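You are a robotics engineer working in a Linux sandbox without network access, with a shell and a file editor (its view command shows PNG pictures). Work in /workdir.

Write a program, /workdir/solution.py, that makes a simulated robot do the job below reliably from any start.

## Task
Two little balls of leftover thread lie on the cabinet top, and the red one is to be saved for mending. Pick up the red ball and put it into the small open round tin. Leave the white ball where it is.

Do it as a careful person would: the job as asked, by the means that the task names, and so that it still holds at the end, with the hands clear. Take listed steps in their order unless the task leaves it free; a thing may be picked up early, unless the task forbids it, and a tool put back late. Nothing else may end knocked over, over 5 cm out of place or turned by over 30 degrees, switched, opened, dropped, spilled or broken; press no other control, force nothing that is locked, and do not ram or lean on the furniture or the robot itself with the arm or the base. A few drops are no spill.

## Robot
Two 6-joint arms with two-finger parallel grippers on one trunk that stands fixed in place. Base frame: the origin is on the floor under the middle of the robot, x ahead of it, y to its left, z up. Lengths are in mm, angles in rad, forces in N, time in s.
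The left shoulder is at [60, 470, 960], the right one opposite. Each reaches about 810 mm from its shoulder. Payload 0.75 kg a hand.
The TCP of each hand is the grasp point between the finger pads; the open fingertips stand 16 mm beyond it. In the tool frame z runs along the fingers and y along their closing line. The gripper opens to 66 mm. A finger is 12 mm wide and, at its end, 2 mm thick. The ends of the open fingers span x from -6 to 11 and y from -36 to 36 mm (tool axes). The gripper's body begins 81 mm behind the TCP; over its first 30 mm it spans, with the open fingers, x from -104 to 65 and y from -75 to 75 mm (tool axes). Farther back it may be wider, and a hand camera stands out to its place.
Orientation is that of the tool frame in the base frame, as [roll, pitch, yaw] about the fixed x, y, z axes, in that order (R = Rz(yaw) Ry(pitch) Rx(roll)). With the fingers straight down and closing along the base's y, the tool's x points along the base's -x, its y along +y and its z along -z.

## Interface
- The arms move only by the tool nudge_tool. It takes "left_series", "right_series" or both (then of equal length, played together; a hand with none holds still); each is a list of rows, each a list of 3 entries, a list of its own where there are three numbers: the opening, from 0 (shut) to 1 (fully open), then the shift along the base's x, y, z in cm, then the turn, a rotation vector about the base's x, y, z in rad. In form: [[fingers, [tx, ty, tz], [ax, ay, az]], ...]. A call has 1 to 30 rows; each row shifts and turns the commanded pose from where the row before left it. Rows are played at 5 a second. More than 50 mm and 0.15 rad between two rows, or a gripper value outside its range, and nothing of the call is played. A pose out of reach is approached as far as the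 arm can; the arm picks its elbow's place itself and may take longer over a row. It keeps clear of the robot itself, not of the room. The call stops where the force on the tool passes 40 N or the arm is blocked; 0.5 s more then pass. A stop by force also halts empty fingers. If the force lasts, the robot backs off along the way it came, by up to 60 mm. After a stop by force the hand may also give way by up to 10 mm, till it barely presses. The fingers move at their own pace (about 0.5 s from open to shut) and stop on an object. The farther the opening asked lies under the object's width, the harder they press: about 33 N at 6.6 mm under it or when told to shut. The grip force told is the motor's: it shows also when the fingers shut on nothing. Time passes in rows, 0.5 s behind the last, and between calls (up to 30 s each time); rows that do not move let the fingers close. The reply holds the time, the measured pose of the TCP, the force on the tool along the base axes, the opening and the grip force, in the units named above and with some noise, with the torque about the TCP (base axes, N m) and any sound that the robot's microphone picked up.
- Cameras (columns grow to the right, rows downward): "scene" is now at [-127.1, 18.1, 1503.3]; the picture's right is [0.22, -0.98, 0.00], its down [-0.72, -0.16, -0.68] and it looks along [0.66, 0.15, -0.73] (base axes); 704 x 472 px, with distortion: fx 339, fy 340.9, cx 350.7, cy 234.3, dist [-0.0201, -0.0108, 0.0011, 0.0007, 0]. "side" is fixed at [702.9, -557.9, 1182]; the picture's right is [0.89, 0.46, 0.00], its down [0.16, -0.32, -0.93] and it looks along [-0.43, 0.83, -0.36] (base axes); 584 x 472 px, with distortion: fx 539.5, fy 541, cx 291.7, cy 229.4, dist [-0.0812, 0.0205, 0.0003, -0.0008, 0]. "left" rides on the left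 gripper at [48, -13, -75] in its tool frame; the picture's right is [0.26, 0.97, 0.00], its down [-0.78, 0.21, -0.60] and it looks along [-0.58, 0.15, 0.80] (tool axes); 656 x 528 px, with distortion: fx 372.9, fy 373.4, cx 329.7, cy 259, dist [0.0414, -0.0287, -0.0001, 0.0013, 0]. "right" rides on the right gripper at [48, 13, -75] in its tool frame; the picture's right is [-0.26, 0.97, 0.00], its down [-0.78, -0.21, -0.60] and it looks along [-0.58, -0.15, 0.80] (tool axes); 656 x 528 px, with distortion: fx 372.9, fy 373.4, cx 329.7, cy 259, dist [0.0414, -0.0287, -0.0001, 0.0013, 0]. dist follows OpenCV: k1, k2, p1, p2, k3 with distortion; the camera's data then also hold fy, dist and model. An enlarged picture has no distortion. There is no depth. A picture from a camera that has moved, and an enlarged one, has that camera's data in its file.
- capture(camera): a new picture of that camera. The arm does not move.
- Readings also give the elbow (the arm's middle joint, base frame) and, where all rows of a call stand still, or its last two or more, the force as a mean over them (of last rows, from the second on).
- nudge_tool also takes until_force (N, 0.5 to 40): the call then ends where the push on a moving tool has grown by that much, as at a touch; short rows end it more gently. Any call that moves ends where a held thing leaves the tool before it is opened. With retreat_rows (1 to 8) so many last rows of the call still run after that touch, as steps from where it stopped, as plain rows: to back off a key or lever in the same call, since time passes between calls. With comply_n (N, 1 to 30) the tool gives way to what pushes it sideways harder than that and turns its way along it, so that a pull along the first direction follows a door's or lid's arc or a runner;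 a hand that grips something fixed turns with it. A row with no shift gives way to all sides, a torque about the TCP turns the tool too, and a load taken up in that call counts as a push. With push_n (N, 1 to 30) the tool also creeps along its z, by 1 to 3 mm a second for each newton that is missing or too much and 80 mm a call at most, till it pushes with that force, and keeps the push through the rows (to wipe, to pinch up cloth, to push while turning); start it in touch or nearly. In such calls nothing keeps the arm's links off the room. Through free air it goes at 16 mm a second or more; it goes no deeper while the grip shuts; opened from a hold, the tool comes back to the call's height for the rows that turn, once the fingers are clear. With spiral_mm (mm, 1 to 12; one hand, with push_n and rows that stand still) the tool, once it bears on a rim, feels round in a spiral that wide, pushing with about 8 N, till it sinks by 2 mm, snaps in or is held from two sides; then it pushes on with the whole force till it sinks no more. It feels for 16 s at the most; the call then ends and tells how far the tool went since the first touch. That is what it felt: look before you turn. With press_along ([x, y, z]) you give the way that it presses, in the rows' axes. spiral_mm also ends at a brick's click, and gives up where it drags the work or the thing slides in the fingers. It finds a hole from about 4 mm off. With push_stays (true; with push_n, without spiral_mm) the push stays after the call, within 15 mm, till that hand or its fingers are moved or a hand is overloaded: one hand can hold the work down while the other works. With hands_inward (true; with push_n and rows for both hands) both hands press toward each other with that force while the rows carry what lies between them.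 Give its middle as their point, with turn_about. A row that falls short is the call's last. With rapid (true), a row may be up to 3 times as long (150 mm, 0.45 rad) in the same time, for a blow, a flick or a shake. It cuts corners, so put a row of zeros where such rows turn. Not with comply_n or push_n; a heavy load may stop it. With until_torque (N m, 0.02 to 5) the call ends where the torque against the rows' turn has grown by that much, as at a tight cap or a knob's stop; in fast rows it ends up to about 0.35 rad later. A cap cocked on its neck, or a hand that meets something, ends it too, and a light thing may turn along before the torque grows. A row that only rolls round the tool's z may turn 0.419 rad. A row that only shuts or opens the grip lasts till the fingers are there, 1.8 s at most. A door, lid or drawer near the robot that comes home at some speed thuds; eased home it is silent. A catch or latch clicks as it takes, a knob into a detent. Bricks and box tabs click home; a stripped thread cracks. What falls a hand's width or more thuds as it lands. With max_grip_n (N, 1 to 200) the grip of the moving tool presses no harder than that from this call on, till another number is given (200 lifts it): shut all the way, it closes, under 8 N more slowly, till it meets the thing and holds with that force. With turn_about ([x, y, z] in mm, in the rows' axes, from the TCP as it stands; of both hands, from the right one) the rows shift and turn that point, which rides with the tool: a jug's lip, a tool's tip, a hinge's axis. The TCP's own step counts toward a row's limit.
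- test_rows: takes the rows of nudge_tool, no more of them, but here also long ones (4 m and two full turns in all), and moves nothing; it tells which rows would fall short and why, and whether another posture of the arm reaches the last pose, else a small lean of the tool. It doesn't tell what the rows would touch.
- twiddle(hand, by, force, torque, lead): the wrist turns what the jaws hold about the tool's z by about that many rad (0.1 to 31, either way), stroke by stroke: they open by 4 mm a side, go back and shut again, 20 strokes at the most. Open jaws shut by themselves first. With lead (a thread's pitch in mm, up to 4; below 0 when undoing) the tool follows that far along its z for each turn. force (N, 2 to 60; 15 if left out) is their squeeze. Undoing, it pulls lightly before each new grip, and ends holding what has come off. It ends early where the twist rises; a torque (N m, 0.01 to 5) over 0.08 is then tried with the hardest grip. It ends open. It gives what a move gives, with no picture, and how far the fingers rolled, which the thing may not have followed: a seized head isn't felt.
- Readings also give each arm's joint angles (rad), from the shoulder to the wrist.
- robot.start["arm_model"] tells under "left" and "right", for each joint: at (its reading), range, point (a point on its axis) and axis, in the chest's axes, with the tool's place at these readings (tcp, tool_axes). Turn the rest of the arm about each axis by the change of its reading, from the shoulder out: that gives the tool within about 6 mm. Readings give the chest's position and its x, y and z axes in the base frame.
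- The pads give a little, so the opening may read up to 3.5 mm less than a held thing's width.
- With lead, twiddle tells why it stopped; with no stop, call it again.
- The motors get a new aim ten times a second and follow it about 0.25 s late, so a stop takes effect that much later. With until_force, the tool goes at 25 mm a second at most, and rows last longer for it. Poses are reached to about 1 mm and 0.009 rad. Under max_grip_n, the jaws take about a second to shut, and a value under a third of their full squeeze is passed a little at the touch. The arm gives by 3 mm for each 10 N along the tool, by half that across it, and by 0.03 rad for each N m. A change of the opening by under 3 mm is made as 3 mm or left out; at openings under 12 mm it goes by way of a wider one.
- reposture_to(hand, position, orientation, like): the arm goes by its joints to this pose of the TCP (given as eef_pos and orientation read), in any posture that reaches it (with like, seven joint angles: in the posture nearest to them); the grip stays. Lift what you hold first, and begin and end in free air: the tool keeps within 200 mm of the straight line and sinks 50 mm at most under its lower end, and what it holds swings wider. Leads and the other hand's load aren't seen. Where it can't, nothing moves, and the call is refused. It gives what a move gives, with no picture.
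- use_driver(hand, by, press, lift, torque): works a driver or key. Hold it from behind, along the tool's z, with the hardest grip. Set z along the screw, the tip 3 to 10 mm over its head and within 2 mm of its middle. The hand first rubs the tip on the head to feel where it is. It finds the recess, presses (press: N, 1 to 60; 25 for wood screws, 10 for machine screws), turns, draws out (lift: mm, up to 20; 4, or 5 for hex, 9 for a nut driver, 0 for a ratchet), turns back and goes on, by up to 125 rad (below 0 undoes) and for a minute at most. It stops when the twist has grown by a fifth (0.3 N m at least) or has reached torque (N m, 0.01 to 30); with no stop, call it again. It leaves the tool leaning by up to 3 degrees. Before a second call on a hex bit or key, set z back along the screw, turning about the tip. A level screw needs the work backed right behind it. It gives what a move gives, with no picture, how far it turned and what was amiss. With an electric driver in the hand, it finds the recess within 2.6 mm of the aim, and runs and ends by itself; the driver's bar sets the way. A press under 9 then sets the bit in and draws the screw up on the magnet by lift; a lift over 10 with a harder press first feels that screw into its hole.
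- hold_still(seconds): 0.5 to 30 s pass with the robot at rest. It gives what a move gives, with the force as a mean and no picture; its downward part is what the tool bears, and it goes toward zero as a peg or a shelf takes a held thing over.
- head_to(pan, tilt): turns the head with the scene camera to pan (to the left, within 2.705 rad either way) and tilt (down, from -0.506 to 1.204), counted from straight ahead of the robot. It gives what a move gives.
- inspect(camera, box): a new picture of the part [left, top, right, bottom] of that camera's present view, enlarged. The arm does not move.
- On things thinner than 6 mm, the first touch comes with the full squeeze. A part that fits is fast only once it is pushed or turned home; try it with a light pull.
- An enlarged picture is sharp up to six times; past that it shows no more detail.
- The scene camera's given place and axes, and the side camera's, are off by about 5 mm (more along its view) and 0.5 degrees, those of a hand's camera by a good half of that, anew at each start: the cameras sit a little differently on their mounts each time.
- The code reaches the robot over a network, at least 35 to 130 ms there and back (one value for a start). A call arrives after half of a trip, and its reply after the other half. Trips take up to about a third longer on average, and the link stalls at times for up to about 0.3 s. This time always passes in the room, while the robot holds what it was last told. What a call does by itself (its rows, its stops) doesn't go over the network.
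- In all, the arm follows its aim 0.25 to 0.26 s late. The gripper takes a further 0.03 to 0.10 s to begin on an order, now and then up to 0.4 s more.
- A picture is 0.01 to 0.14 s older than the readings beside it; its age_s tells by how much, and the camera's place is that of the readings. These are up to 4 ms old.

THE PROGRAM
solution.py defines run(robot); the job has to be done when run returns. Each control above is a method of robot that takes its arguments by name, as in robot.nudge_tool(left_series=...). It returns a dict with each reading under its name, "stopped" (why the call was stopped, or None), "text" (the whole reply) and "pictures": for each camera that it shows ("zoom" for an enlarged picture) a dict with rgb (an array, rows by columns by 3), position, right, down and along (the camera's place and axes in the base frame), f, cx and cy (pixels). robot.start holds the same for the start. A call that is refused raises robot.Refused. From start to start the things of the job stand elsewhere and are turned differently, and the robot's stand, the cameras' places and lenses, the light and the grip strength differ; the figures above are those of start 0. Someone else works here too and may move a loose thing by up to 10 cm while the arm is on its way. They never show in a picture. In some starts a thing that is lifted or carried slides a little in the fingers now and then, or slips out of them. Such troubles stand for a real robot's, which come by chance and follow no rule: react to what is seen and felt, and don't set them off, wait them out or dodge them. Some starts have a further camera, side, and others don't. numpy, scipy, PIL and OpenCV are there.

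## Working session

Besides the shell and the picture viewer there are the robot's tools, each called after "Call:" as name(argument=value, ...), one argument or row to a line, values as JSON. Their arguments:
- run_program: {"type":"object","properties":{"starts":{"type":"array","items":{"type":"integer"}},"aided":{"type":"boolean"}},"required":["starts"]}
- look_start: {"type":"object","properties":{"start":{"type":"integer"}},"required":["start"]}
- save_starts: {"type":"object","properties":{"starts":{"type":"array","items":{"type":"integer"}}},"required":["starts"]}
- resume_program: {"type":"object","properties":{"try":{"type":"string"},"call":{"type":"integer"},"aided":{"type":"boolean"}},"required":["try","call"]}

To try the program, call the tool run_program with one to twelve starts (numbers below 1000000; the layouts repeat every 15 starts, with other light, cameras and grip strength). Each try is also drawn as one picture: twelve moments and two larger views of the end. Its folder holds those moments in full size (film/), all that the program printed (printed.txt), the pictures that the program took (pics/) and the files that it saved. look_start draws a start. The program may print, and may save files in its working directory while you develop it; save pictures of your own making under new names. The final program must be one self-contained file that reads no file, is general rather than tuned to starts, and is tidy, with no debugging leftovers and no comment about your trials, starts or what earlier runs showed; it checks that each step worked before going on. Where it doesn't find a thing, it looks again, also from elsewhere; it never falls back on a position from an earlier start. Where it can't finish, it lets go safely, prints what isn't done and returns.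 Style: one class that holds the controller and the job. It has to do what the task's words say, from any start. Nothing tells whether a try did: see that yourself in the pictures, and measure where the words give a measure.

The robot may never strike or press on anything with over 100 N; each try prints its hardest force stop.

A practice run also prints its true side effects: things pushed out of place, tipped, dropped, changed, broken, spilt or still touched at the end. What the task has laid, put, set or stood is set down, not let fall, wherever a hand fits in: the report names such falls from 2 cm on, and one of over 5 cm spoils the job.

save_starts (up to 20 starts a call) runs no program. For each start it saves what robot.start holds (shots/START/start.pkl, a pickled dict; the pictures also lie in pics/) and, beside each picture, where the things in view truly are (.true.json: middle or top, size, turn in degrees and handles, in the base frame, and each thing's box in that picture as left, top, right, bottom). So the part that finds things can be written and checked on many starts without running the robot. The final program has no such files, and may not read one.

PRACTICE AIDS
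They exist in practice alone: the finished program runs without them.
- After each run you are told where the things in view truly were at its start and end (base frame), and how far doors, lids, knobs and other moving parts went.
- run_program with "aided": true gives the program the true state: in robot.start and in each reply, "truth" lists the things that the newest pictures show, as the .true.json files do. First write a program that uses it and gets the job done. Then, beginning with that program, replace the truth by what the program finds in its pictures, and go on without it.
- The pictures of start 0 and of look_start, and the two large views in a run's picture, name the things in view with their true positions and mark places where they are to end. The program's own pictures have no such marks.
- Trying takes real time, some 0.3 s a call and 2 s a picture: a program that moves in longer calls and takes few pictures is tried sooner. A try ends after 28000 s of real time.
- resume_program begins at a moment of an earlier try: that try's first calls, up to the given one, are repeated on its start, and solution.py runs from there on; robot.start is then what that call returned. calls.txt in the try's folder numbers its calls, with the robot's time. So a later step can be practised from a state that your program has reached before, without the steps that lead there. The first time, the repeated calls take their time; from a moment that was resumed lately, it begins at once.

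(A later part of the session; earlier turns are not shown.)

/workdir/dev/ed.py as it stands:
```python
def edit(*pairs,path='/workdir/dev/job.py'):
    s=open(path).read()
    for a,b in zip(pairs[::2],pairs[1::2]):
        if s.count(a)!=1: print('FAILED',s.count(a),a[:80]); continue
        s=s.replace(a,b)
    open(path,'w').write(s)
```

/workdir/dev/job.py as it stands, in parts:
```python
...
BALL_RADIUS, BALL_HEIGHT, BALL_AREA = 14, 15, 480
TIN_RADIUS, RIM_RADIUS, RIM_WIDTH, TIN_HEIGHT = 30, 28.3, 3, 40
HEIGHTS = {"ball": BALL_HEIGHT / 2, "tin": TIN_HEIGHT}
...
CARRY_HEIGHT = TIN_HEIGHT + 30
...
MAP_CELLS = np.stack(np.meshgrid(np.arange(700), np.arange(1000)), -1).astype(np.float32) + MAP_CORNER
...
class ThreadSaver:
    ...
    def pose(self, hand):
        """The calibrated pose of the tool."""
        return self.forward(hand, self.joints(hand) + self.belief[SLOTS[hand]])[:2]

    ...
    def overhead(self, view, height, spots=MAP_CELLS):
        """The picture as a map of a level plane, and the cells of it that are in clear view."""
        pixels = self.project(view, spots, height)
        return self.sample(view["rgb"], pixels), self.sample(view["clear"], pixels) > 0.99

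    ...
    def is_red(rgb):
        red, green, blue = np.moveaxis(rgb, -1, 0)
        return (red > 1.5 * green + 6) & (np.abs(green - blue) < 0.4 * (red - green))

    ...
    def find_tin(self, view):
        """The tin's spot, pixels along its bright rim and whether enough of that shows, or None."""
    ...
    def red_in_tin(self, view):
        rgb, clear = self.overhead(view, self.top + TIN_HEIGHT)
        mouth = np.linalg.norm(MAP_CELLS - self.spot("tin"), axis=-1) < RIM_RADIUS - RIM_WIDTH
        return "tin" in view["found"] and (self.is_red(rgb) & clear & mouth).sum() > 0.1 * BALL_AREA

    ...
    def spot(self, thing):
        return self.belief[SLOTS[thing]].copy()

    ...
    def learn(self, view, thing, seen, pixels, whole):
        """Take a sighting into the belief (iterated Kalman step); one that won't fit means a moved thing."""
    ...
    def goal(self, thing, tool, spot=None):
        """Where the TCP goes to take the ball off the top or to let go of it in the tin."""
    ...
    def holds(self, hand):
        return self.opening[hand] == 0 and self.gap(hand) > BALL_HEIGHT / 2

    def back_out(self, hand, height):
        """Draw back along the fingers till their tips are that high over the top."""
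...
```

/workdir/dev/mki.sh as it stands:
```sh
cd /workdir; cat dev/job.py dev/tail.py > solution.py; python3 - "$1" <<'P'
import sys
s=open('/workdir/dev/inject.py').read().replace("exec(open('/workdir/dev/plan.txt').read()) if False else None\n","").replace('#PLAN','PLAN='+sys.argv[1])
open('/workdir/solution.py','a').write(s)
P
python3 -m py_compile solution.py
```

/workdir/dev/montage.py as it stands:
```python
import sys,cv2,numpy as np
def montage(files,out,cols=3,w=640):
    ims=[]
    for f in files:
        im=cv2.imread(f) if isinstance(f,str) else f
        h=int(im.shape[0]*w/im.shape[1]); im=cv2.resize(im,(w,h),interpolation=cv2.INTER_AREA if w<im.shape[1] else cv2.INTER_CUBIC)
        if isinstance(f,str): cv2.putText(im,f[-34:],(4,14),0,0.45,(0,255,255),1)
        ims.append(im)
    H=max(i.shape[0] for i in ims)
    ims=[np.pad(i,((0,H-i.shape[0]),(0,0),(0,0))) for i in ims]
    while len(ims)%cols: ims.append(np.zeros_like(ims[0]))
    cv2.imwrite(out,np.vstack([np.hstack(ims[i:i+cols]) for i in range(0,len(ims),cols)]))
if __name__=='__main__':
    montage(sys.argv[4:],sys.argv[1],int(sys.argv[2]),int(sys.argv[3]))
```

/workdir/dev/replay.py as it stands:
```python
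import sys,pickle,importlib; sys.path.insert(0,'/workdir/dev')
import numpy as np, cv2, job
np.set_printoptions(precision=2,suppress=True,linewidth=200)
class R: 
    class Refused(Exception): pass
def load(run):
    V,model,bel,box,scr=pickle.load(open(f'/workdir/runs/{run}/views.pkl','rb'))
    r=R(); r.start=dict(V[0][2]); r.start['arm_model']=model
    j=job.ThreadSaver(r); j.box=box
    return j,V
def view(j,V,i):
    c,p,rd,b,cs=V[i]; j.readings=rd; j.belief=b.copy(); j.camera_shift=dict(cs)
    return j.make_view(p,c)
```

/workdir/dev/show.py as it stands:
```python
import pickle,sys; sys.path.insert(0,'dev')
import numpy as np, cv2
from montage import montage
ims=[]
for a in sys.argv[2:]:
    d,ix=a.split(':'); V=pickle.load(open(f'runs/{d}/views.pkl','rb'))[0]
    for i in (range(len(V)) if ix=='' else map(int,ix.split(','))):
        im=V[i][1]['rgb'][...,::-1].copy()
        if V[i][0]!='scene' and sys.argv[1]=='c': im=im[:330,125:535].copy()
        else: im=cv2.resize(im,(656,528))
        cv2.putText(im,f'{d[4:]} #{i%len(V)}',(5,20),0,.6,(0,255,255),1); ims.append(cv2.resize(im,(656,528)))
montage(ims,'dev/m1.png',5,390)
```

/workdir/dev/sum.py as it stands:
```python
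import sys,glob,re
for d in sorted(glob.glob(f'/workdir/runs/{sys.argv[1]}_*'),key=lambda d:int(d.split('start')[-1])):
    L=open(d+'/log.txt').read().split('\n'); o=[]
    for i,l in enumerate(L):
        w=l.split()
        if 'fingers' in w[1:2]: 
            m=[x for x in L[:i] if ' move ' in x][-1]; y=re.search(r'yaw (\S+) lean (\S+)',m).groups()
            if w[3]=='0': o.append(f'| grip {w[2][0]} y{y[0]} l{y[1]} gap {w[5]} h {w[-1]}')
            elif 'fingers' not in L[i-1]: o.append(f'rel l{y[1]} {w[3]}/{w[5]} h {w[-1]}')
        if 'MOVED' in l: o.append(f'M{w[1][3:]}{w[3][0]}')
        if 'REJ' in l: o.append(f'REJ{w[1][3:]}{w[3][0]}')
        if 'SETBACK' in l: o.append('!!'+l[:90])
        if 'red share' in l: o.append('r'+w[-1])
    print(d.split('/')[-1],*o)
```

View /workdir/dev/m1.png

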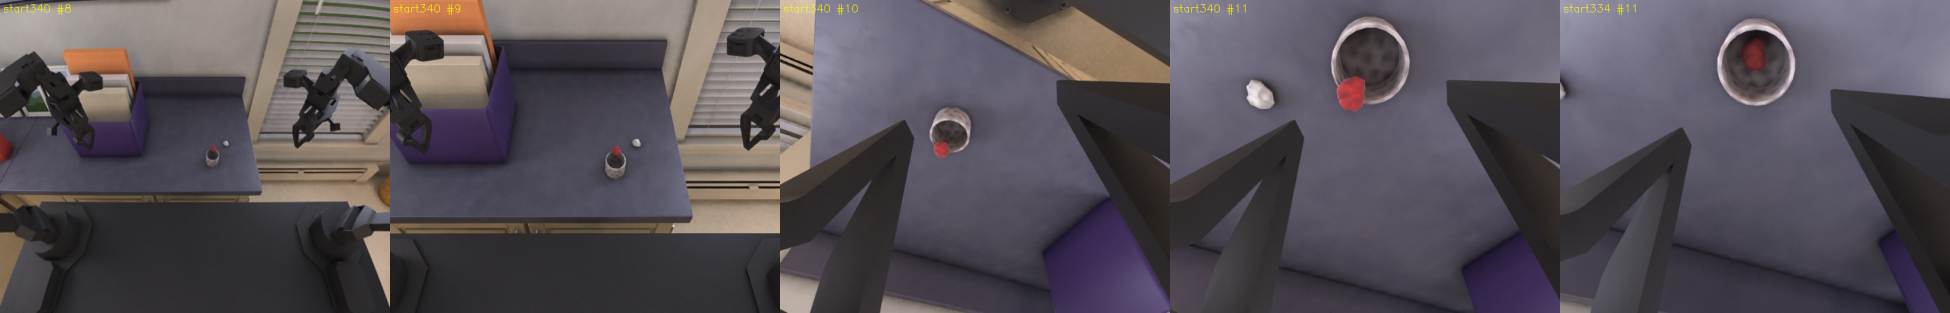

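```bash
cd /workdir/dev && cat > t12.py <<'P'
from replay import *
import glob,sys
from multiprocessing import Pool
def one(d):
    out=[]
    try: j,V=load(d.split('/')[-1])
    except Exception as e: return out
    for i in range(len(V)):
        c=V[i][0]
        if c=='scene' or V[i][2][c+'_finger_gap']<60: continue
        v=view(j,V,i); p,t=j.pose(c)
        s=j.find_tin(v)
        if not s or not s[2]: continue
        g=j.goal('tin',t)-110*t[:,2]
        if np.linalg.norm(g-p)>30: continue
        j.doubt[:]=0; j.doubt[21,21]=j.doubt[22,22]=100; j.doubt[18,18]=100; j.learn(v,'tin',*s)
        rgb,clear=j.overhead(v,j.top+40)
        r=np.linalg.norm(job.MAP_CELLS-j.spot('tin'),axis=-1)[j.is_red(rgb)&clear]
        out.append((d.split('/')[-1],i,int((r<25.3).sum()),int((abs(r-28.3)<1.5).sum()),int(((r>30)&(r<38)).sum()),round(float(np.degrees(np.arccos(-t[2,2]))))))
    return out
if __name__=='__main__':
    ds=[d for p in sys.argv[1:] for d in sorted(glob.glob(f'/workdir/runs/{p}_*'))]
    with Pool(2) as p: R=sum(p.map(one,ds),[])
    print(len(R))
    print('ring/out',[r for r in R if r[3] or r[4]])
    print('inside low',sorted([r for r in R if r[2]],key=lambda r:r[2])[:10])
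P
time python3 t12.py 009 010 011 012 013 015 016
```

```text
166
ring/out [('013_start300', 22, 0, 0, 73, 5), ('013_start303', 11, 0, 0, 126, 3), ('013_start304', 11, 0, 0, 131, 1), ('013_start306', 11, 0, 0, 88, 1), ('016_start340', 11, 236, 76, 180, 1)]
inside low [('012_start222', 11, 184, 0, 0, 1), ('016_start340', 11, 236, 76, 180, 1), ('013_start300', 59, 240, 0, 0, 5), ('010_start105', 12, 274, 0, 0, 6), ('010_start103', 11, 276, 0, 0, 29), ('011_start700003', 12, 293, 0, 0, 29), ('011_start99991', 11, 322, 0, 0, 0), ('013_start313', 12, 326, 0, 0, 29), ('013_start305', 23, 329, 0, 0, 0), ('012_start217', 12, 332, 0, 0, 0)]
real	0m32.864s
user	1m0.344s
sys	0m4.167s
```

```bash
cd /workdir/dev && python3 - <<'P'
from ed import edit
edit('''    def red_in_tin(self, view):
        rgb, clear = self.overhead(view, self.top + TIN_HEIGHT)
        mouth = np.linalg.norm(MAP_CELLS - self.spot("tin"), axis=-1) < RIM_RADIUS - RIM_WIDTH
        return "tin" in view["found"] and (self.is_red(rgb) & clear & mouth).sum() > 0.1 * BALL_AREA
''','''    def red_at_tin(self, view):
        """Whether red shows within the tin's mouth, and whether it covers a part of the rim."""
        rgb, clear = self.overhead(view, self.top + TIN_HEIGHT)
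        radii = np.linalg.norm(MAP_CELLS[self.is_red(rgb) & clear] - self.spot("tin"), axis=-1)
        return ((radii < RIM_RADIUS - RIM_WIDTH).sum() > 0.1 * BALL_AREA,
                (np.abs(radii - RIM_RADIUS) < RIM_WIDTH / 2).sum() > 0.05 * BALL_AREA)
''',
'''                return self.red_in_tin(view)
''','''                inside, on_rim = self.red_at_tin(view)
                self.ball_on_rim = on_rim
                return inside and not on_rim
''',
'''        self.found = set()
        self.narrow_way = 0.0
''','''        self.found = set()
        self.ball_on_rim = False
        self.narrow_way = 0.0
''',
'''        self.found = set()
        for pan''','''        self.found, self.ball_on_rim = set(), False
        for pan''',
'''        height = self.top + HEIGHTS["ball"]
        rgb, clear = self.overhead(view, height)
        dull''','''        height = self.level("ball")
        rgb, clear = self.overhead(view, height)
        dull''',
'''self.cast(view, pixels, self.top + HEIGHTS[thing])''','''self.cast(view, pixels, self.level(thing))''',
'''np.r_[spot, self.top + HEIGHTS[thing]]''','''np.r_[spot, self.level(thing)]''',
'''    def cast(self''','''    def level(self, thing):
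        """The height of the ball's middle or of the tin's rim."""
        return self.top + HEIGHTS[thing] + (TIN_HEIGHT if thing == "ball" and self.ball_on_rim else 0)

    def cast(self''',
'''        self.back_out(hand, CARRY_HEIGHT)
        if not (self.holds(hand) and''','''        self.ball_on_rim = False
        self.back_out(hand, CARRY_HEIGHT)
        if not (self.holds(hand) and''',
'''to take the ball off the top or to let go of it in the tin''','''to take up the ball or to let go of it in the tin''')
P
grep -n "TIN_HEIGHT" job.py
```

```text
46:TIN_RADIUS, RIM_RADIUS, RIM_WIDTH, TIN_HEIGHT = 30, 28.3, 3, 40
47:HEIGHTS = {"ball": BALL_HEIGHT / 2, "tin": TIN_HEIGHT}
52:CARRY_HEIGHT = TIN_HEIGHT + 30
277:        height = self.top + TIN_HEIGHT
307:        rgb, clear = self.overhead(view, self.top + TIN_HEIGHT, middle + radii[:, None] * ways[:, None])
367:        rgb, clear = self.overhead(view, self.top + TIN_HEIGHT)
387:        return self.top + HEIGHTS[thing] + (TIN_HEIGHT if thing == "ball" and self.ball_on_rim else 0)
472:                      heights - TIN_HEIGHT)]
```

```bash
cd /workdir && sed -i 's/height = self.top + TIN_HEIGHT$/height = self.level("tin")/; s/self.overhead(view, self.top + TIN_HEIGHT/self.overhead(view, self.level("tin")/' dev/job.py && sh dev/mki.sh "{4:('drop',30,(0,27)),5:('drop',30,(-28,0)),10:('drop',54,(28,0)),14:('drop',30,(0,-28)),12:('drop',30,(20,20)),13:('drop',30,(-20,20)),1:('drop',30,(0,27)),3:('drop',30,(-27,0))}"
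```

```text
(no output)
```

Call:
run_program(
  starts=[340,349,350,359,357,358,346,348],
)

```text
start 340: the program ran to its end; ended at 91 s after 64 calls; force stops 0; side effects: none; picture: runs/017_start340/film.png
truly, at the start (base frame, mm): thread tangle middle [279.0, -126.0, 779.0], turned -125.0 degrees; snap tin top [387.0, -86.0, 776.0], turned 22.0 degrees; snap tin middle [387.0, -86.0, 792.0], turned 22.0 degrees; thread tangle middle [471.0, -160.0, 779.0], turned -90.0 degrees; pattern binder middle [500.0, 410.0, 903.0], turned -90.0 degrees
truly, at the end (base frame, mm): thread tangle middle [385.0, -87.0, 783.0], turned -48.0 degrees; snap tin top [387.0, -86.0, 776.0], turned 22.0 degrees; pattern binder middle [500.0, 410.0, 903.0], turned -90.0 degrees; pattern binder middle [550.0, 410.0, 913.0], turned -90.0 degrees; file box middle [520.0, 410.0, 872.0], turned -90.0 degrees; pattern binder middle [600.0, 410.0, 948.0], turned -90.0 degrees; snap tin middle [387.0, -86.0, 792.0], turned 22.0 degrees; thread tangle middle [471.0, -160.0, 779.0], turned -90.0 degrees
truly, parts that move: right credenza door turns from 0 (shut) to 105 (open) degrees: 0 at the start, 0 to 0 on the way, 0 at the end
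mode ('drop', 54, (28, 0))
SETBACK 40.6 the ball has slipped out of the fingers
Done: the red ball lies in the tin.

start 349: the program ran to its end; ended at 63 s after 45 calls; force stops 0; side effects: none; picture: runs/017_start349/film.png
truly, at the start (base frame, mm): thread tangle middle [329.0, -99.0, 779.0], turned -116.0 degrees; snap tin top [416.0, -60.0, 776.0], turned -33.0 degrees; snap tin middle [416.0, -60.0, 792.0], turned -33.0 degrees; pattern binder middle [450.0, 410.0, 903.0], turned -90.0 degrees; thread tangle middle [530.0, -222.0, 779.0], turned -90.0 degrees; pattern binder middle [500.0, 410.0, 913.0], turned -90.0 degrees; file box middle [470.0, 410.0, 872.0], turned -90.0 degrees; pattern binder middle [550.0, 410.0, 948.0], turned -90.0 degrees
truly, at the end (base frame, mm): thread tangle middle [411.0, -66.0, 783.0], turned -78.0 degrees; snap tin top [414.0, -62.0, 776.0], turned -33.0 degrees; pattern binder middle [450.0, 410.0, 903.0], turned -90.0 degrees; pattern binder middle [500.0, 410.0, 913.0], turned -90.0 degrees; file box middle [470.0, 410.0, 872.0], turned -90.0 degrees; pattern binder middle [550.0, 410.0, 948.0], turned -90.0 degrees; thread tangle middle [530.0, -222.0, 779.0], turned -90.0 degrees; snap tin middle [414.0, -62.0, 792.0], turned -33.0 degrees
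mode ('drop', 30, (0, 27))
Done: the red ball lies in the tin.

start 350: the program ran to its end; ended at 90 s after 64 calls; force stops 0; side effects: none; picture: runs/017_start350/film.png
truly, at the start (base frame, mm): thread tangle middle [426.0, -166.0, 779.0], turned -9.0 degrees; snap tin top [432.0, -71.0, 776.0], turned 41.0 degrees; thread tangle middle [580.0, -237.0, 779.0], turned -90.0 degrees; snap tin middle [432.0, -71.0, 792.0], turned 41.0 degrees
truly, at the end (base frame, mm): thread tangle middle [428.0, -74.0, 788.0], turned -58.0 degrees; snap tin top [432.0, -71.0, 776.0], turned 42.0 degrees; pattern binder middle [500.0, 460.0, 903.0], turned -90.0 degrees; pattern binder middle [550.0, 460.0, 913.0], turned -90.0 degrees; file box middle [520.0, 460.0, 872.0], turned -90.0 degrees; pattern binder middle [600.0, 460.0, 948.0], turned -90.0 degrees; snap tin middle [432.0, -71.0, 792.0], turned 42.0 degrees
truly, parts that move: right credenza door turns from 0 (shut) to 105 (open) degrees: 0 at the start, 0 to 0 on the way, 0 at the end
mode ('drop', 30, (-28, 0))
SETBACK 39.9 the ball has slipped out of the fingers
Done: the red ball lies in the tin.

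start 359: the program ran to its end; ended at 63 s after 43 calls; force stops 0; side effects: none; picture: runs/017_start359/film.png
truly, at the start (base frame, mm): thread tangle middle [314.0, -111.0, 779.0], turned -85.0 degrees; snap tin top [479.0, -149.0, 776.0], turned 30.0 degrees; thread tangle middle [530.0, -262.0, 779.0], turned -90.0 degrees; snap tin middle [479.0, -149.0, 792.0], turned 30.0 degrees; pattern binder middle [450.0, 410.0, 903.0], turned -90.0 degrees; pattern binder middle [500.0, 410.0, 913.0], turned -90.0 degrees; file box middle [470.0, 410.0, 872.0], turned -90.0 degrees; pattern binder middle [550.0, 410.0, 948.0], turned -90.0 degrees
truly, at the end (base frame, mm): thread tangle middle [473.0, -146.0, 783.0], turned -93.0 degrees; snap tin top [478.0, -146.0, 776.0], turned 27.0 degrees; pattern binder middle [450.0, 410.0, 903.0], turned -90.0 degrees; pattern binder middle [500.0, 410.0, 913.0], turned -90.0 degrees; file box middle [470.0, 410.0, 872.0], turned -90.0 degrees; pattern binder middle [550.0, 410.0, 948.0], turned -90.0 degrees; snap tin middle [478.0, -146.0, 792.0], turned 27.0 degrees; thread tangle middle [530.0, -262.0, 779.0], turned -90.0 degrees
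mode ('drop', 30, (0, -28))
Done: the red ball lies in the tin.

start 357: the program ran to its end; ended at 65 s after 41 calls; force stops 0; side effects: none; picture: runs/017_start357/film.png
truly, at the start (base frame, mm): thread tangle middle [425.0, 11.0, 779.0], turned -118.0 degrees; snap tin top [472.0, 166.0, 776.0], turned 45.0 degrees; snap tin middle [472.0, 166.0, 792.0], turned 45.0 degrees; thread tangle middle [630.0, -69.0, 779.0], turned -90.0 degrees; pattern binder middle [550.0, 410.0, 903.0], turned -90.0 degrees; pattern binder middle [600.0, 410.0, 913.0], turned -90.0 degrees; file box middle [570.0, 410.0, 872.0], turned -90.0 degrees; pattern binder middle [650.0, 410.0, 948.0], turned -90.0 degrees
truly, at the end (base frame, mm): thread tangle middle [468.0, 171.0, 783.0], turned -162.0 degrees; snap tin top [472.0, 166.0, 776.0], turned 45.0 degrees; pattern binder middle [550.0, 410.0, 903.0], turned -90.0 degrees; pattern binder middle [600.0, 410.0, 913.0], turned -90.0 degrees; snap tin middle [472.0, 166.0, 792.0], turned 45.0 degrees; file box middle [570.0, 410.0, 872.0], turned -90.0 degrees; pattern binder middle [650.0, 410.0, 948.0], turned -90.0 degrees
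truly, parts that move: right credenza door turns from 0 (shut) to 105 (open) degrees: 0 at the start, 0 to 0 on the way, 0 at the end
mode ('drop', 30, (20, 20))
Done: the red ball lies in the tin.

start 358: the program ran to its end; ended at 98 s after 64 calls; force stops 0; side effects: none; picture: runs/017_start358/film.png
truly, at the start (base frame, mm): thread tangle middle [512.0, 3.0, 779.0], turned -91.0 degrees; snap tin top [616.0, 100.0, 776.0], turned -90.0 degrees; snap tin middle [616.0, 100.0, 792.0], turned -90.0 degrees; thread tangle middle [696.0, -110.0, 779.0], turned -90.0 degrees
truly, at the end (base frame, mm): thread tangle middle [622.0, 99.0, 788.0], turned 93.0 degrees; snap tin top [616.0, 102.0, 776.0], turned -91.0 degrees; pattern binder middle [500.0, 460.0, 903.0], turned -90.0 degrees; pattern binder middle [550.0, 460.0, 913.0], turned -90.0 degrees; file box middle [520.0, 460.0, 872.0], turned -90.0 degrees; pattern binder middle [600.0, 460.0, 948.0], turned -90.0 degrees
truly, parts that move: right credenza door turns from 0 (shut) to 105 (open) degrees: 0 at the start, 0 to 0 on the way, 0 at the end
mode ('drop', 30, (-20, 20))
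SETBACK 42.1 the ball has slipped out of the fingers
Done: the red ball lies in the tin.

start 346: the program ran to its end; ended at 92 s after 64 calls; force stops 0; side effects: none; picture: runs/017_start346/film.png
truly, at the start (base frame, mm): thread tangle middle [426.0, 54.0, 779.0], turned -162.0 degrees; snap tin top [427.0, 229.0, 776.0], turned -49.0 degrees; pattern binder middle [550.0, 460.0, 903.0], turned -90.0 degrees; thread tangle middle [433.0, -110.0, 779.0], turned -90.0 degrees; pattern binder middle [600.0, 460.0, 913.0], turned -90.0 degrees; file box middle [570.0, 460.0, 872.0], turned -90.0 degrees; pattern binder middle [650.0, 460.0, 948.0], turned -90.0 degrees; snap tin middle [427.0, 229.0, 792.0], turned -49.0 degrees
truly, at the end (base frame, mm): thread tangle middle [423.0, 233.0, 783.0], turned -137.0 degrees; snap tin top [427.0, 229.0, 776.0], turned -49.0 degrees; snap tin middle [427.0, 229.0, 792.0], turned -49.0 degrees; pattern binder middle [550.0, 460.0, 903.0], turned -90.0 degrees; thread tangle middle [433.0, -110.0, 779.0], turned -90.0 degrees; pattern binder middle [600.0, 460.0, 913.0], turned -90.0 degrees; file box middle [570.0, 460.0, 872.0], turned -90.0 degrees
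truly, parts that move: right credenza door turns from 0 (shut) to 105 (open) degrees: 0 at the start, 0 to 0 on the way, 0 at the end
mode ('drop', 30, (0, 27))
SETBACK 41.6 the ball has slipped out of the fingers
Done: the red ball lies in the tin.

start 348: the program ran to its end; ended at 108 s after 74 calls; force stops 0; side effects: none; picture: runs/017_start348/film.png
truly, at the start (base frame, mm): thread tangle middle [300.0, -155.0, 779.0], turned 39.0 degrees; snap tin top [247.0, 57.0, 776.0], turned 142.0 degrees; snap tin middle [247.0, 57.0, 792.0], turned 142.0 degrees; thread tangle middle [366.0, -110.0, 779.0], turned -90.0 degrees; pattern binder middle [450.0, 460.0, 903.0], turned -90.0 degrees; pattern binder middle [500.0, 460.0, 913.0], turned -90.0 degrees; file box middle [470.0, 460.0, 872.0], turned -90.0 degrees; pattern binder middle [550.0, 460.0, 948.0], turned -90.0 degrees
truly, at the end (base frame, mm): thread tangle middle [255.0, 59.0, 783.0], turned 147.0 degrees; snap tin top [251.0, 55.0, 776.0], turned 143.0 degrees; pattern binder middle [450.0, 460.0, 903.0], turned -90.0 degrees; pattern binder middle [500.0, 460.0, 913.0], turned -90.0 degrees; file box middle [470.0, 460.0, 872.0], turned -90.0 degrees; pattern binder middle [550.0, 460.0, 948.0], turned -90.0 degrees; thread tangle middle [366.0, -110.0, 779.0], turned -90.0 degrees; snap tin middle [251.0, 55.0, 792.0], turned 143.0 degrees
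truly, parts that move: right credenza door turns from 0 (shut) to 105 (open) degrees: 0 at the start, 0 to 0 on the way, 0 at the end
mode ('drop', 30, (-27, 0))
SETBACK 45.0 the ball has slipped out of the fingers
Done: the red ball lies in the tin.
```

```bash
cd /workdir && python3 dev/sum.py 017; sed -n '/slipped/,$p' runs/017_start340/log.txt | cut -c1-140 | sed -n 1,36p; echo; sed -n '/slipped/,$p' runs/017_start348/log.txt | cut -c1-140; python3 dev/show.py f 017_start340:11,12,13,14,15 017_start348:11,12,14,16,-1 017_start346:11,12,13,14,15
```

```text
017_start340 !!   9.9 SETBACK(inject) ('drop', 54, (28, 0)) | grip r y1 l-3 gap 19.9 h 2.1 r1.00 !!  40.6 SETBACK the ball has slipped out of the fingers M#9b M#11b M#12b | grip r y-4 l-9 gap 20.6 h 43.9 r0.99 rel l-0 26.6/26.6 h 22.4 r0.00 M#19b
017_start346 !!  10.3 SETBACK(inject) ('drop', 30, (0, 27)) | grip l y-60 l-0 gap 20.4 h 2.0 r0.97 !!  41.6 SETBACK the ball has slipped out of the fingers M#9b M#11b | grip l y-82 l3 gap 21.1 h 42.2 r0.99 rel l-3 27.1/26.9 h 22.6 r0.00 M#19b
017_start348 !!  10.9 SETBACK(inject) ('drop', 30, (-27, 0)) | grip r y-28 l-0 gap 20.0 h 1.3 r0.99 !!  45.0 SETBACK the ball has slipped out of the fingers M#14b | grip l y1 l-17 gap 25.0 h 5.0 r0.95 rel l-0 30.2/30.2 h 25.1 r0.00 M#24b
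017_start349 !!  10.6 SETBACK(inject) ('drop', 30, (0, 27)) | grip r y-3 l-0 gap 20.2 h 3.9 r0.97 REJ#9t rel l-0 24.5/23.8 h 18.9 r0.00 M#13b
017_start350 !!   9.9 SETBACK(inject) ('drop', 30, (-28, 0)) | grip r y86 l-0 gap 21.2 h 3.0 r0.98 !!  39.9 SETBACK the ball has slipped out of the fingers M#9b | grip r y20 l14 gap 22.8 h 6.2 r0.96 rel l-0 28.9/28.9 h 24.6 r0.00 M#19b
017_start357 !!  10.7 SETBACK(inject) ('drop', 30, (20, 20)) | grip l y-23 l3 gap 21.3 h 2.6 r0.99 rel l-0 25.0/25.1 h 23.4 r0.00 M#11b
017_start358 !!  11.1 SETBACK(inject) ('drop', 30, (-20, 20)) | grip l y-28 l20 gap 20.0 h 2.7 r1.00 !!  42.1 SETBACK the ball has slipped out of the fingers M#9b | grip l y-60 l17 gap 23.9 h 5.6 r1.00 rel l29 29.9/30.1 h 28.0 r0.00 M#19b
017_start359 !!  10.0 SETBACK(inject) ('drop', 30, (0, -28)) | grip r y22 l-0 gap 20.4 h 3.8 r0.97 rel l-0 26.6/26.6 h 23.5 r0.00 M#11b
  40.6 SETBACK the ball has slipped out of the fingers
  42.1 move r [382.7 -87.9 898.8] yaw 38 lean 0 d 33 err [ 1.6  1.1 -0.2] rot 5 gap 0.0 F [-2.4, -2.7, -10.2]
  44.5 move r [ 245 -100 1040] yaw 40 lean -0 d 199 err [2.1 2.2 6.4] rot 8 gap 65.9 F [0.1, -2.3, -9.3]
  47.1 move r [ 230 -330 1080] yaw 40 lean -0 d 235 err [-0.5 -1.4  5.8] rot 24 gap 65.9 F [7.8, 8.4, 5.9]
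  48.1    see#9 scene tin 40 w step 0.6   [381.7 -89.1] top 772.9  
  48.1    see#9 scene ball 1 w step 165.9 MOVED  [436.1 -96.6] top 772.9  nw 100
  51.1 move r [ 245 -100 1040] yaw 40 lean -0 d 237 err [  1.9   1.4 -11.9] rot 32 gap 65.9 F [-7.7, -16.4, -7.6]
  51.1    see#10 right tin 41 w step 0.3   [381.4 -89. ] top 773.2 hd 0.6 
  51.1    see#10 right ball 1 w step 5.8   [434.8 -90.8] top 773.0 hd 0.6 nw 99
  53.6 move r [383.9 -89.6 921. ] yaw 44 lean -0 d 173 err [-1.7 -2.2 -2.6] rot 14 gap 65.9 F [-13.7, -15.5, -2.0]
  53.6    see#11 right tin 40 w step 0.2   [383.2 -90.1] top 773.2 hd 0.3 
  53.6    see#11 right ball 1 w step 14.5 MOVED  [420.8 -86.9] top 773.2 hd 0.3 nw 100
  56.1 move r [436.3 -85.1 942.7] yaw 7 lean -6 d 60 err [ 0.4  1.4 -2.2] rot 26 gap 65.9 F [-18.9, -18.2, -5.0]
  56.1    see#12 right tin 17 p step 0.0   [383.2 -90.1] top 773.2 hd 0.5 
  56.1    see#12 right ball 1 w step 15.4 MOVED  [406.6 -92.8] top 773.2 hd 0.5 nw 100
  57.7 move r [421.5 -93.9 897.6] yaw -4 lean -9 d 47 err [ 0.6 -1.3  3.2] rot 8 gap 65.9 F [12.2, 11.1, -2.4]
  57.7    see#13 right tin 25 w step 0.4   [383.  -90.4] top 773.0 hd 0.5 
  57.7    see#13 right ball 1 w step 0.2   [406.2 -92.8] top 773.0 hd 0.5 nw 101
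  59.9 move r [415.6 -93.5 860.8] yaw -4 lean -9 d 40 err [-2.2 -1.6 -0. ] rot 4 gap 65.9 F [5.6, 5.4, 6.0]
  59.9    see#14 right tin 27 w step 0.2   [383.2 -90.5] top 772.8 hd 0.4 
  59.9    see#14 right ball 1 w step 0.0   [406.2 -92.8] top 772.8 hd 0.4 nw 100
  61.7 move r [412.7 -93.2 840.4] yaw -4 lean -9 d 20 err [-2.1 -0.2 -1.5] rot 8 gap 51.0 F [3.1, 1.7, 4.7]
  63.1 move r [411.5 -93.2 832.5] yaw -4 lean -9 d 6 err [-0.3  0.1  0.2] rot 8 gap 51.0 F [2.0, 2.2, 3.9]
  64.0 settled [-0.7 -0.4 -1.9]
  67.5 fingers right 0 gap 20.6 force 3.9 tip h 43.9
  69.1 move r [415.4 -93.4 858.1] yaw -4 lean -9 d 26 err [1.9 3.  2.3] rot 10 gap 20.6 F [-3.7, -2.6, -8.8]
  69.1 red share 0.99
  71.5 move r [384.  -89.9 864.8] yaw 38 lean -0 d 34 err [-0.6 -1.   1.2] rot 23 gap 20.6 F [15.8, 17.2, -2.2]
  71.5    see#16 right tin 28 w step 0.1   [383.2 -90.4] top 772.7 hd 0.3 
  73.2 move r [383.9 -89.9 840.7] yaw 38 lean -0 d 25 err [-0.6 -1.8 -2.1] rot 8 gap 20.6 F [4.8, 3.2, 5.4]
  73.2    see#17 right tin 28 w step 0.1   [383.1 -90.4] top 772.5 hd 0.3 
  74.9 move r [383.9 -89.8 818.5] yaw 38 lean -0 d 20 err [-0.3  0.2  0.2] rot 6 gap 20.6 F [4.4, 4.7, 5.9]
  76.5 move r [383.9 -89.8 810.5] yaw 38 lean -0 d 8 err [-0.4 -0.1  0.2] rot 2 gap 20.6 F [0.5, 2.6, 4.5]
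  77.4 settled [-0.8 -0.5  0.4]
  79.0 fingers right 26.6 gap 26.6 force 0.1 tip h 22.4
  80.3 fingers right 23.1 gap 22.7 force 0.1 tip h 23.2

  45.0 SETBACK the ball has slipped out of the fingers
  46.6 move r [253.2  56.4 898.6] yaw 24 lean -4 d 35 err [-0.9  2.2  2.9] rot 11 gap 0.0 F [-3.4, -6.7, -8.2]
  49.3 move r [ 245 -100 1040] yaw 40 lean -0 d 211 err [0.2 3.1 7.9] rot 13 gap 66.0 F [7.8, 18.4, 4.6]
  51.9 move r [ 230 -330 1080] yaw 40 lean -0 d 236 err [ 1.2 -2.9  8.1] rot 20 gap 66.0 F [8.3, 8.1, 5.2]
  53.0    see#9 scene tin 48 w step 0.1   [246.7  55.2] top 772.6  
  54.9    see#11 scene tin 48 w step 1.0   [246.   55.9] top 770.7  
  56.9    see#13 scene tin 48 w step 0.6   [246.4  55.4] top 767.7  
  60.1 move l [ 245  100 1040] yaw -40 lean -0 d 236 err [ 3.5 -0.7 -8.2] rot 21 gap 66.0 F [-7.2, 14.7, -7.7]
  60.1    see#14 left tin 48 w step 1.0   [245.8  56.2] top 770.4 hd 2.3 
  60.1    see#14 left ball 1 p step 223.3 MOVED  [187.7  37.2] top 770.4 hd 2.3 nw 52
  61.8 move l [ 245  100 1040] yaw -40 lean -0 d 13 err [0.2 1.  2.4] rot 8 gap 66.0 F [6.5, -11.5, 0.1]
  64.5 move l [ 230  330 1080] yaw -40 lean -0 d 233 err [-4.2  0.4  6.6] rot 18 gap 66.0 F [8.2, -6.8, 5.7]
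  67.2 move l [ 245  100 1040] yaw -40 lean -0 d 236 err [  4.3  -2.1 -10.2] rot 20 gap 66.0 F [-7.1, 14.6, -7.4]
  67.2    see#15 left tin 48 w step 0.3   [246.   56.3] top 770.5 hd 1.8 
  67.2    see#15 left ball 1 p step 0.8   [187.5  37.8] top 770.5 hd 1.8 nw 52
  69.4 move l [251.5  53.7 918.4] yaw -26 lean -3 d 120 err [-1.7  1.2  2.3] rot 9 gap 66.0 F [-2.6, 6.4, 2.0]
  69.4    see#16 left tin 48 w step 1.8   [247.4  57.4] top 771.8 hd 1.0 
  72.0 move l [228.9  41.1 896.7] yaw 1 lean -17 d 34 err [-1.7  2.5 -2.7] rot 14 gap 66.0 F [0.0, 0.6, 4.3]
  72.0    see#17 left tin 48 w step 0.0   [247.4  57.4] top 772.1 hd 0.7 
  72.0    see#17 left ball 1 w step 0.8   [188.4  40.8] top 772.1 hd 0.7 nw 168
  73.8 move l [214.9  41.3 854.1] yaw 1 lean -17 d 42 err [ 1.3  1.8 -1. ] rot 8 gap 66.0 F [2.4, -1.9, 5.8]
  73.8    see#18 left tin 48 w step 1.1   [246.6  58.1] top 772.7 hd 0.5 
  73.8    see#18 left ball 1 w step 0.2   [187.6  41. ] top 772.7 hd 0.5 nw 164
  76.0 move l [203.1  41.3 819.3] yaw 1 lean -17 d 37 err [-1.5  0.7  0.7] rot 3 gap 66.0 F [2.4, -2.6, 5.3]
  76.0    see#19 left tin 43 w step 0.8   [246.   58.6] top 772.8 hd 0.4 
  76.0    see#19 left ball 1 w step 0.2   [186.9  41.5] top 772.8 hd 0.3 nw 159
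  78.2 move l [196.5  41.7 799.9] yaw 1 lean -17 d 21 err [ 0.1  0.2 -0.4] rot 7 gap 49.9 F [3.1, -3.1, 4.9]
  79.6 move l [194.2  41.6 792.3] yaw 1 lean -17 d 8 err [0.7 0.  0.1] rot 4 gap 49.9 F [2.9, -3.0, 4.3]
  80.7 settled [ 0.6 -0.1 -0.2]
  84.0 fingers left 0 gap 25.0 force 3.6 tip h 5.0
  86.2 move l [215.1  42.  857.1] yaw 1 lean -17 d 68 err [-0.  -2.7  2.4] rot 6 gap 24.2 F [-0.6, 0.5, -8.5]
  86.2 red share 0.95
  88.4 move l [247.2  58.1 864.8] yaw -26 lean -0 d 38 err [0.2 0.  0.9] rot 13 gap 24.2 F [9.4, -16.6, -3.0]
  88.4    see#21 left tin 29 w step 4.7   [250.   56.4] top 772.8 hd 0.4 
  90.3 move l [251.2  55.8 840.8] yaw -26 lean -0 d 25 err [-2.2  1.9 -3.2] rot 6 gap 24.2 F [0.3, -3.0, 6.5]
  90.3    see#22 left tin 27 w step 0.1   [250.   56.5] top 772.8 hd 0.3 
  92.2 move l [251.2  55.9 821.6] yaw -26 lean -0 d 16 err [ 1.2  0.3 -0.7] rot 7 gap 24.2 F [0.8, -3.0, 5.9]
  93.6 move l [251.2  55.9 813.6] yaw -26 lean -0 d 7 err [-0.9  0.5  0.2] rot 3 gap 24.2 F [1.3, -3.8, 6.2]
  94.7 settled [-1.4  0.3  0.2]
  96.3 fingers left 30.2 gap 30.2 force 0.0 tip h 25.1
  97.8 fingers left 26.7 gap 27.0 force 0.1 tip h 25.1
  99.7 move l [250.1  56.2 858.8] yaw -26 lean -0 d 45 err [ 1.3 -1.6  3.2] rot 10 gap 27.0 F [0.3, 1.1, -9.3]
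  99.7 red share 0.00
 101.9 move l [251.4  55.1 898.8] yaw -26 lean 0 d 37 err [ 1.2 -1.  -0.7] rot 3 gap 66.0 F [-1.0, 0.8, -9.3]
 103.1 move l [251.2  55.8 923.6] yaw -31 lean -0 d 26 err [ 1.1 -1.2 -0.5] rot 2 gap 66.0 F [-0.4, 0.5, -8.7]
 103.1    see#24 left tin 48 w step 0.0   [250.1  56.5] top 772.8 hd 0.4 
 103.1    see#24 left ball 1 w step 70.2 MOVED  [254.6  59.8] top 772.8 hd 0.4 nw 139
 105.5 move l [ 245  100 1040] yaw -40 lean -0 d 126 err [-0.1 -2.1  2.7] rot 4 gap 66.0 F [0.4, -0.1, -8.7]
 108.2 move l [ 230  330 1080] yaw -40 lean -0 d 236 err [-1.2  0.9  7. ] rot 17 gap 66.0 F [7.1, -8.2, 4.7]
```

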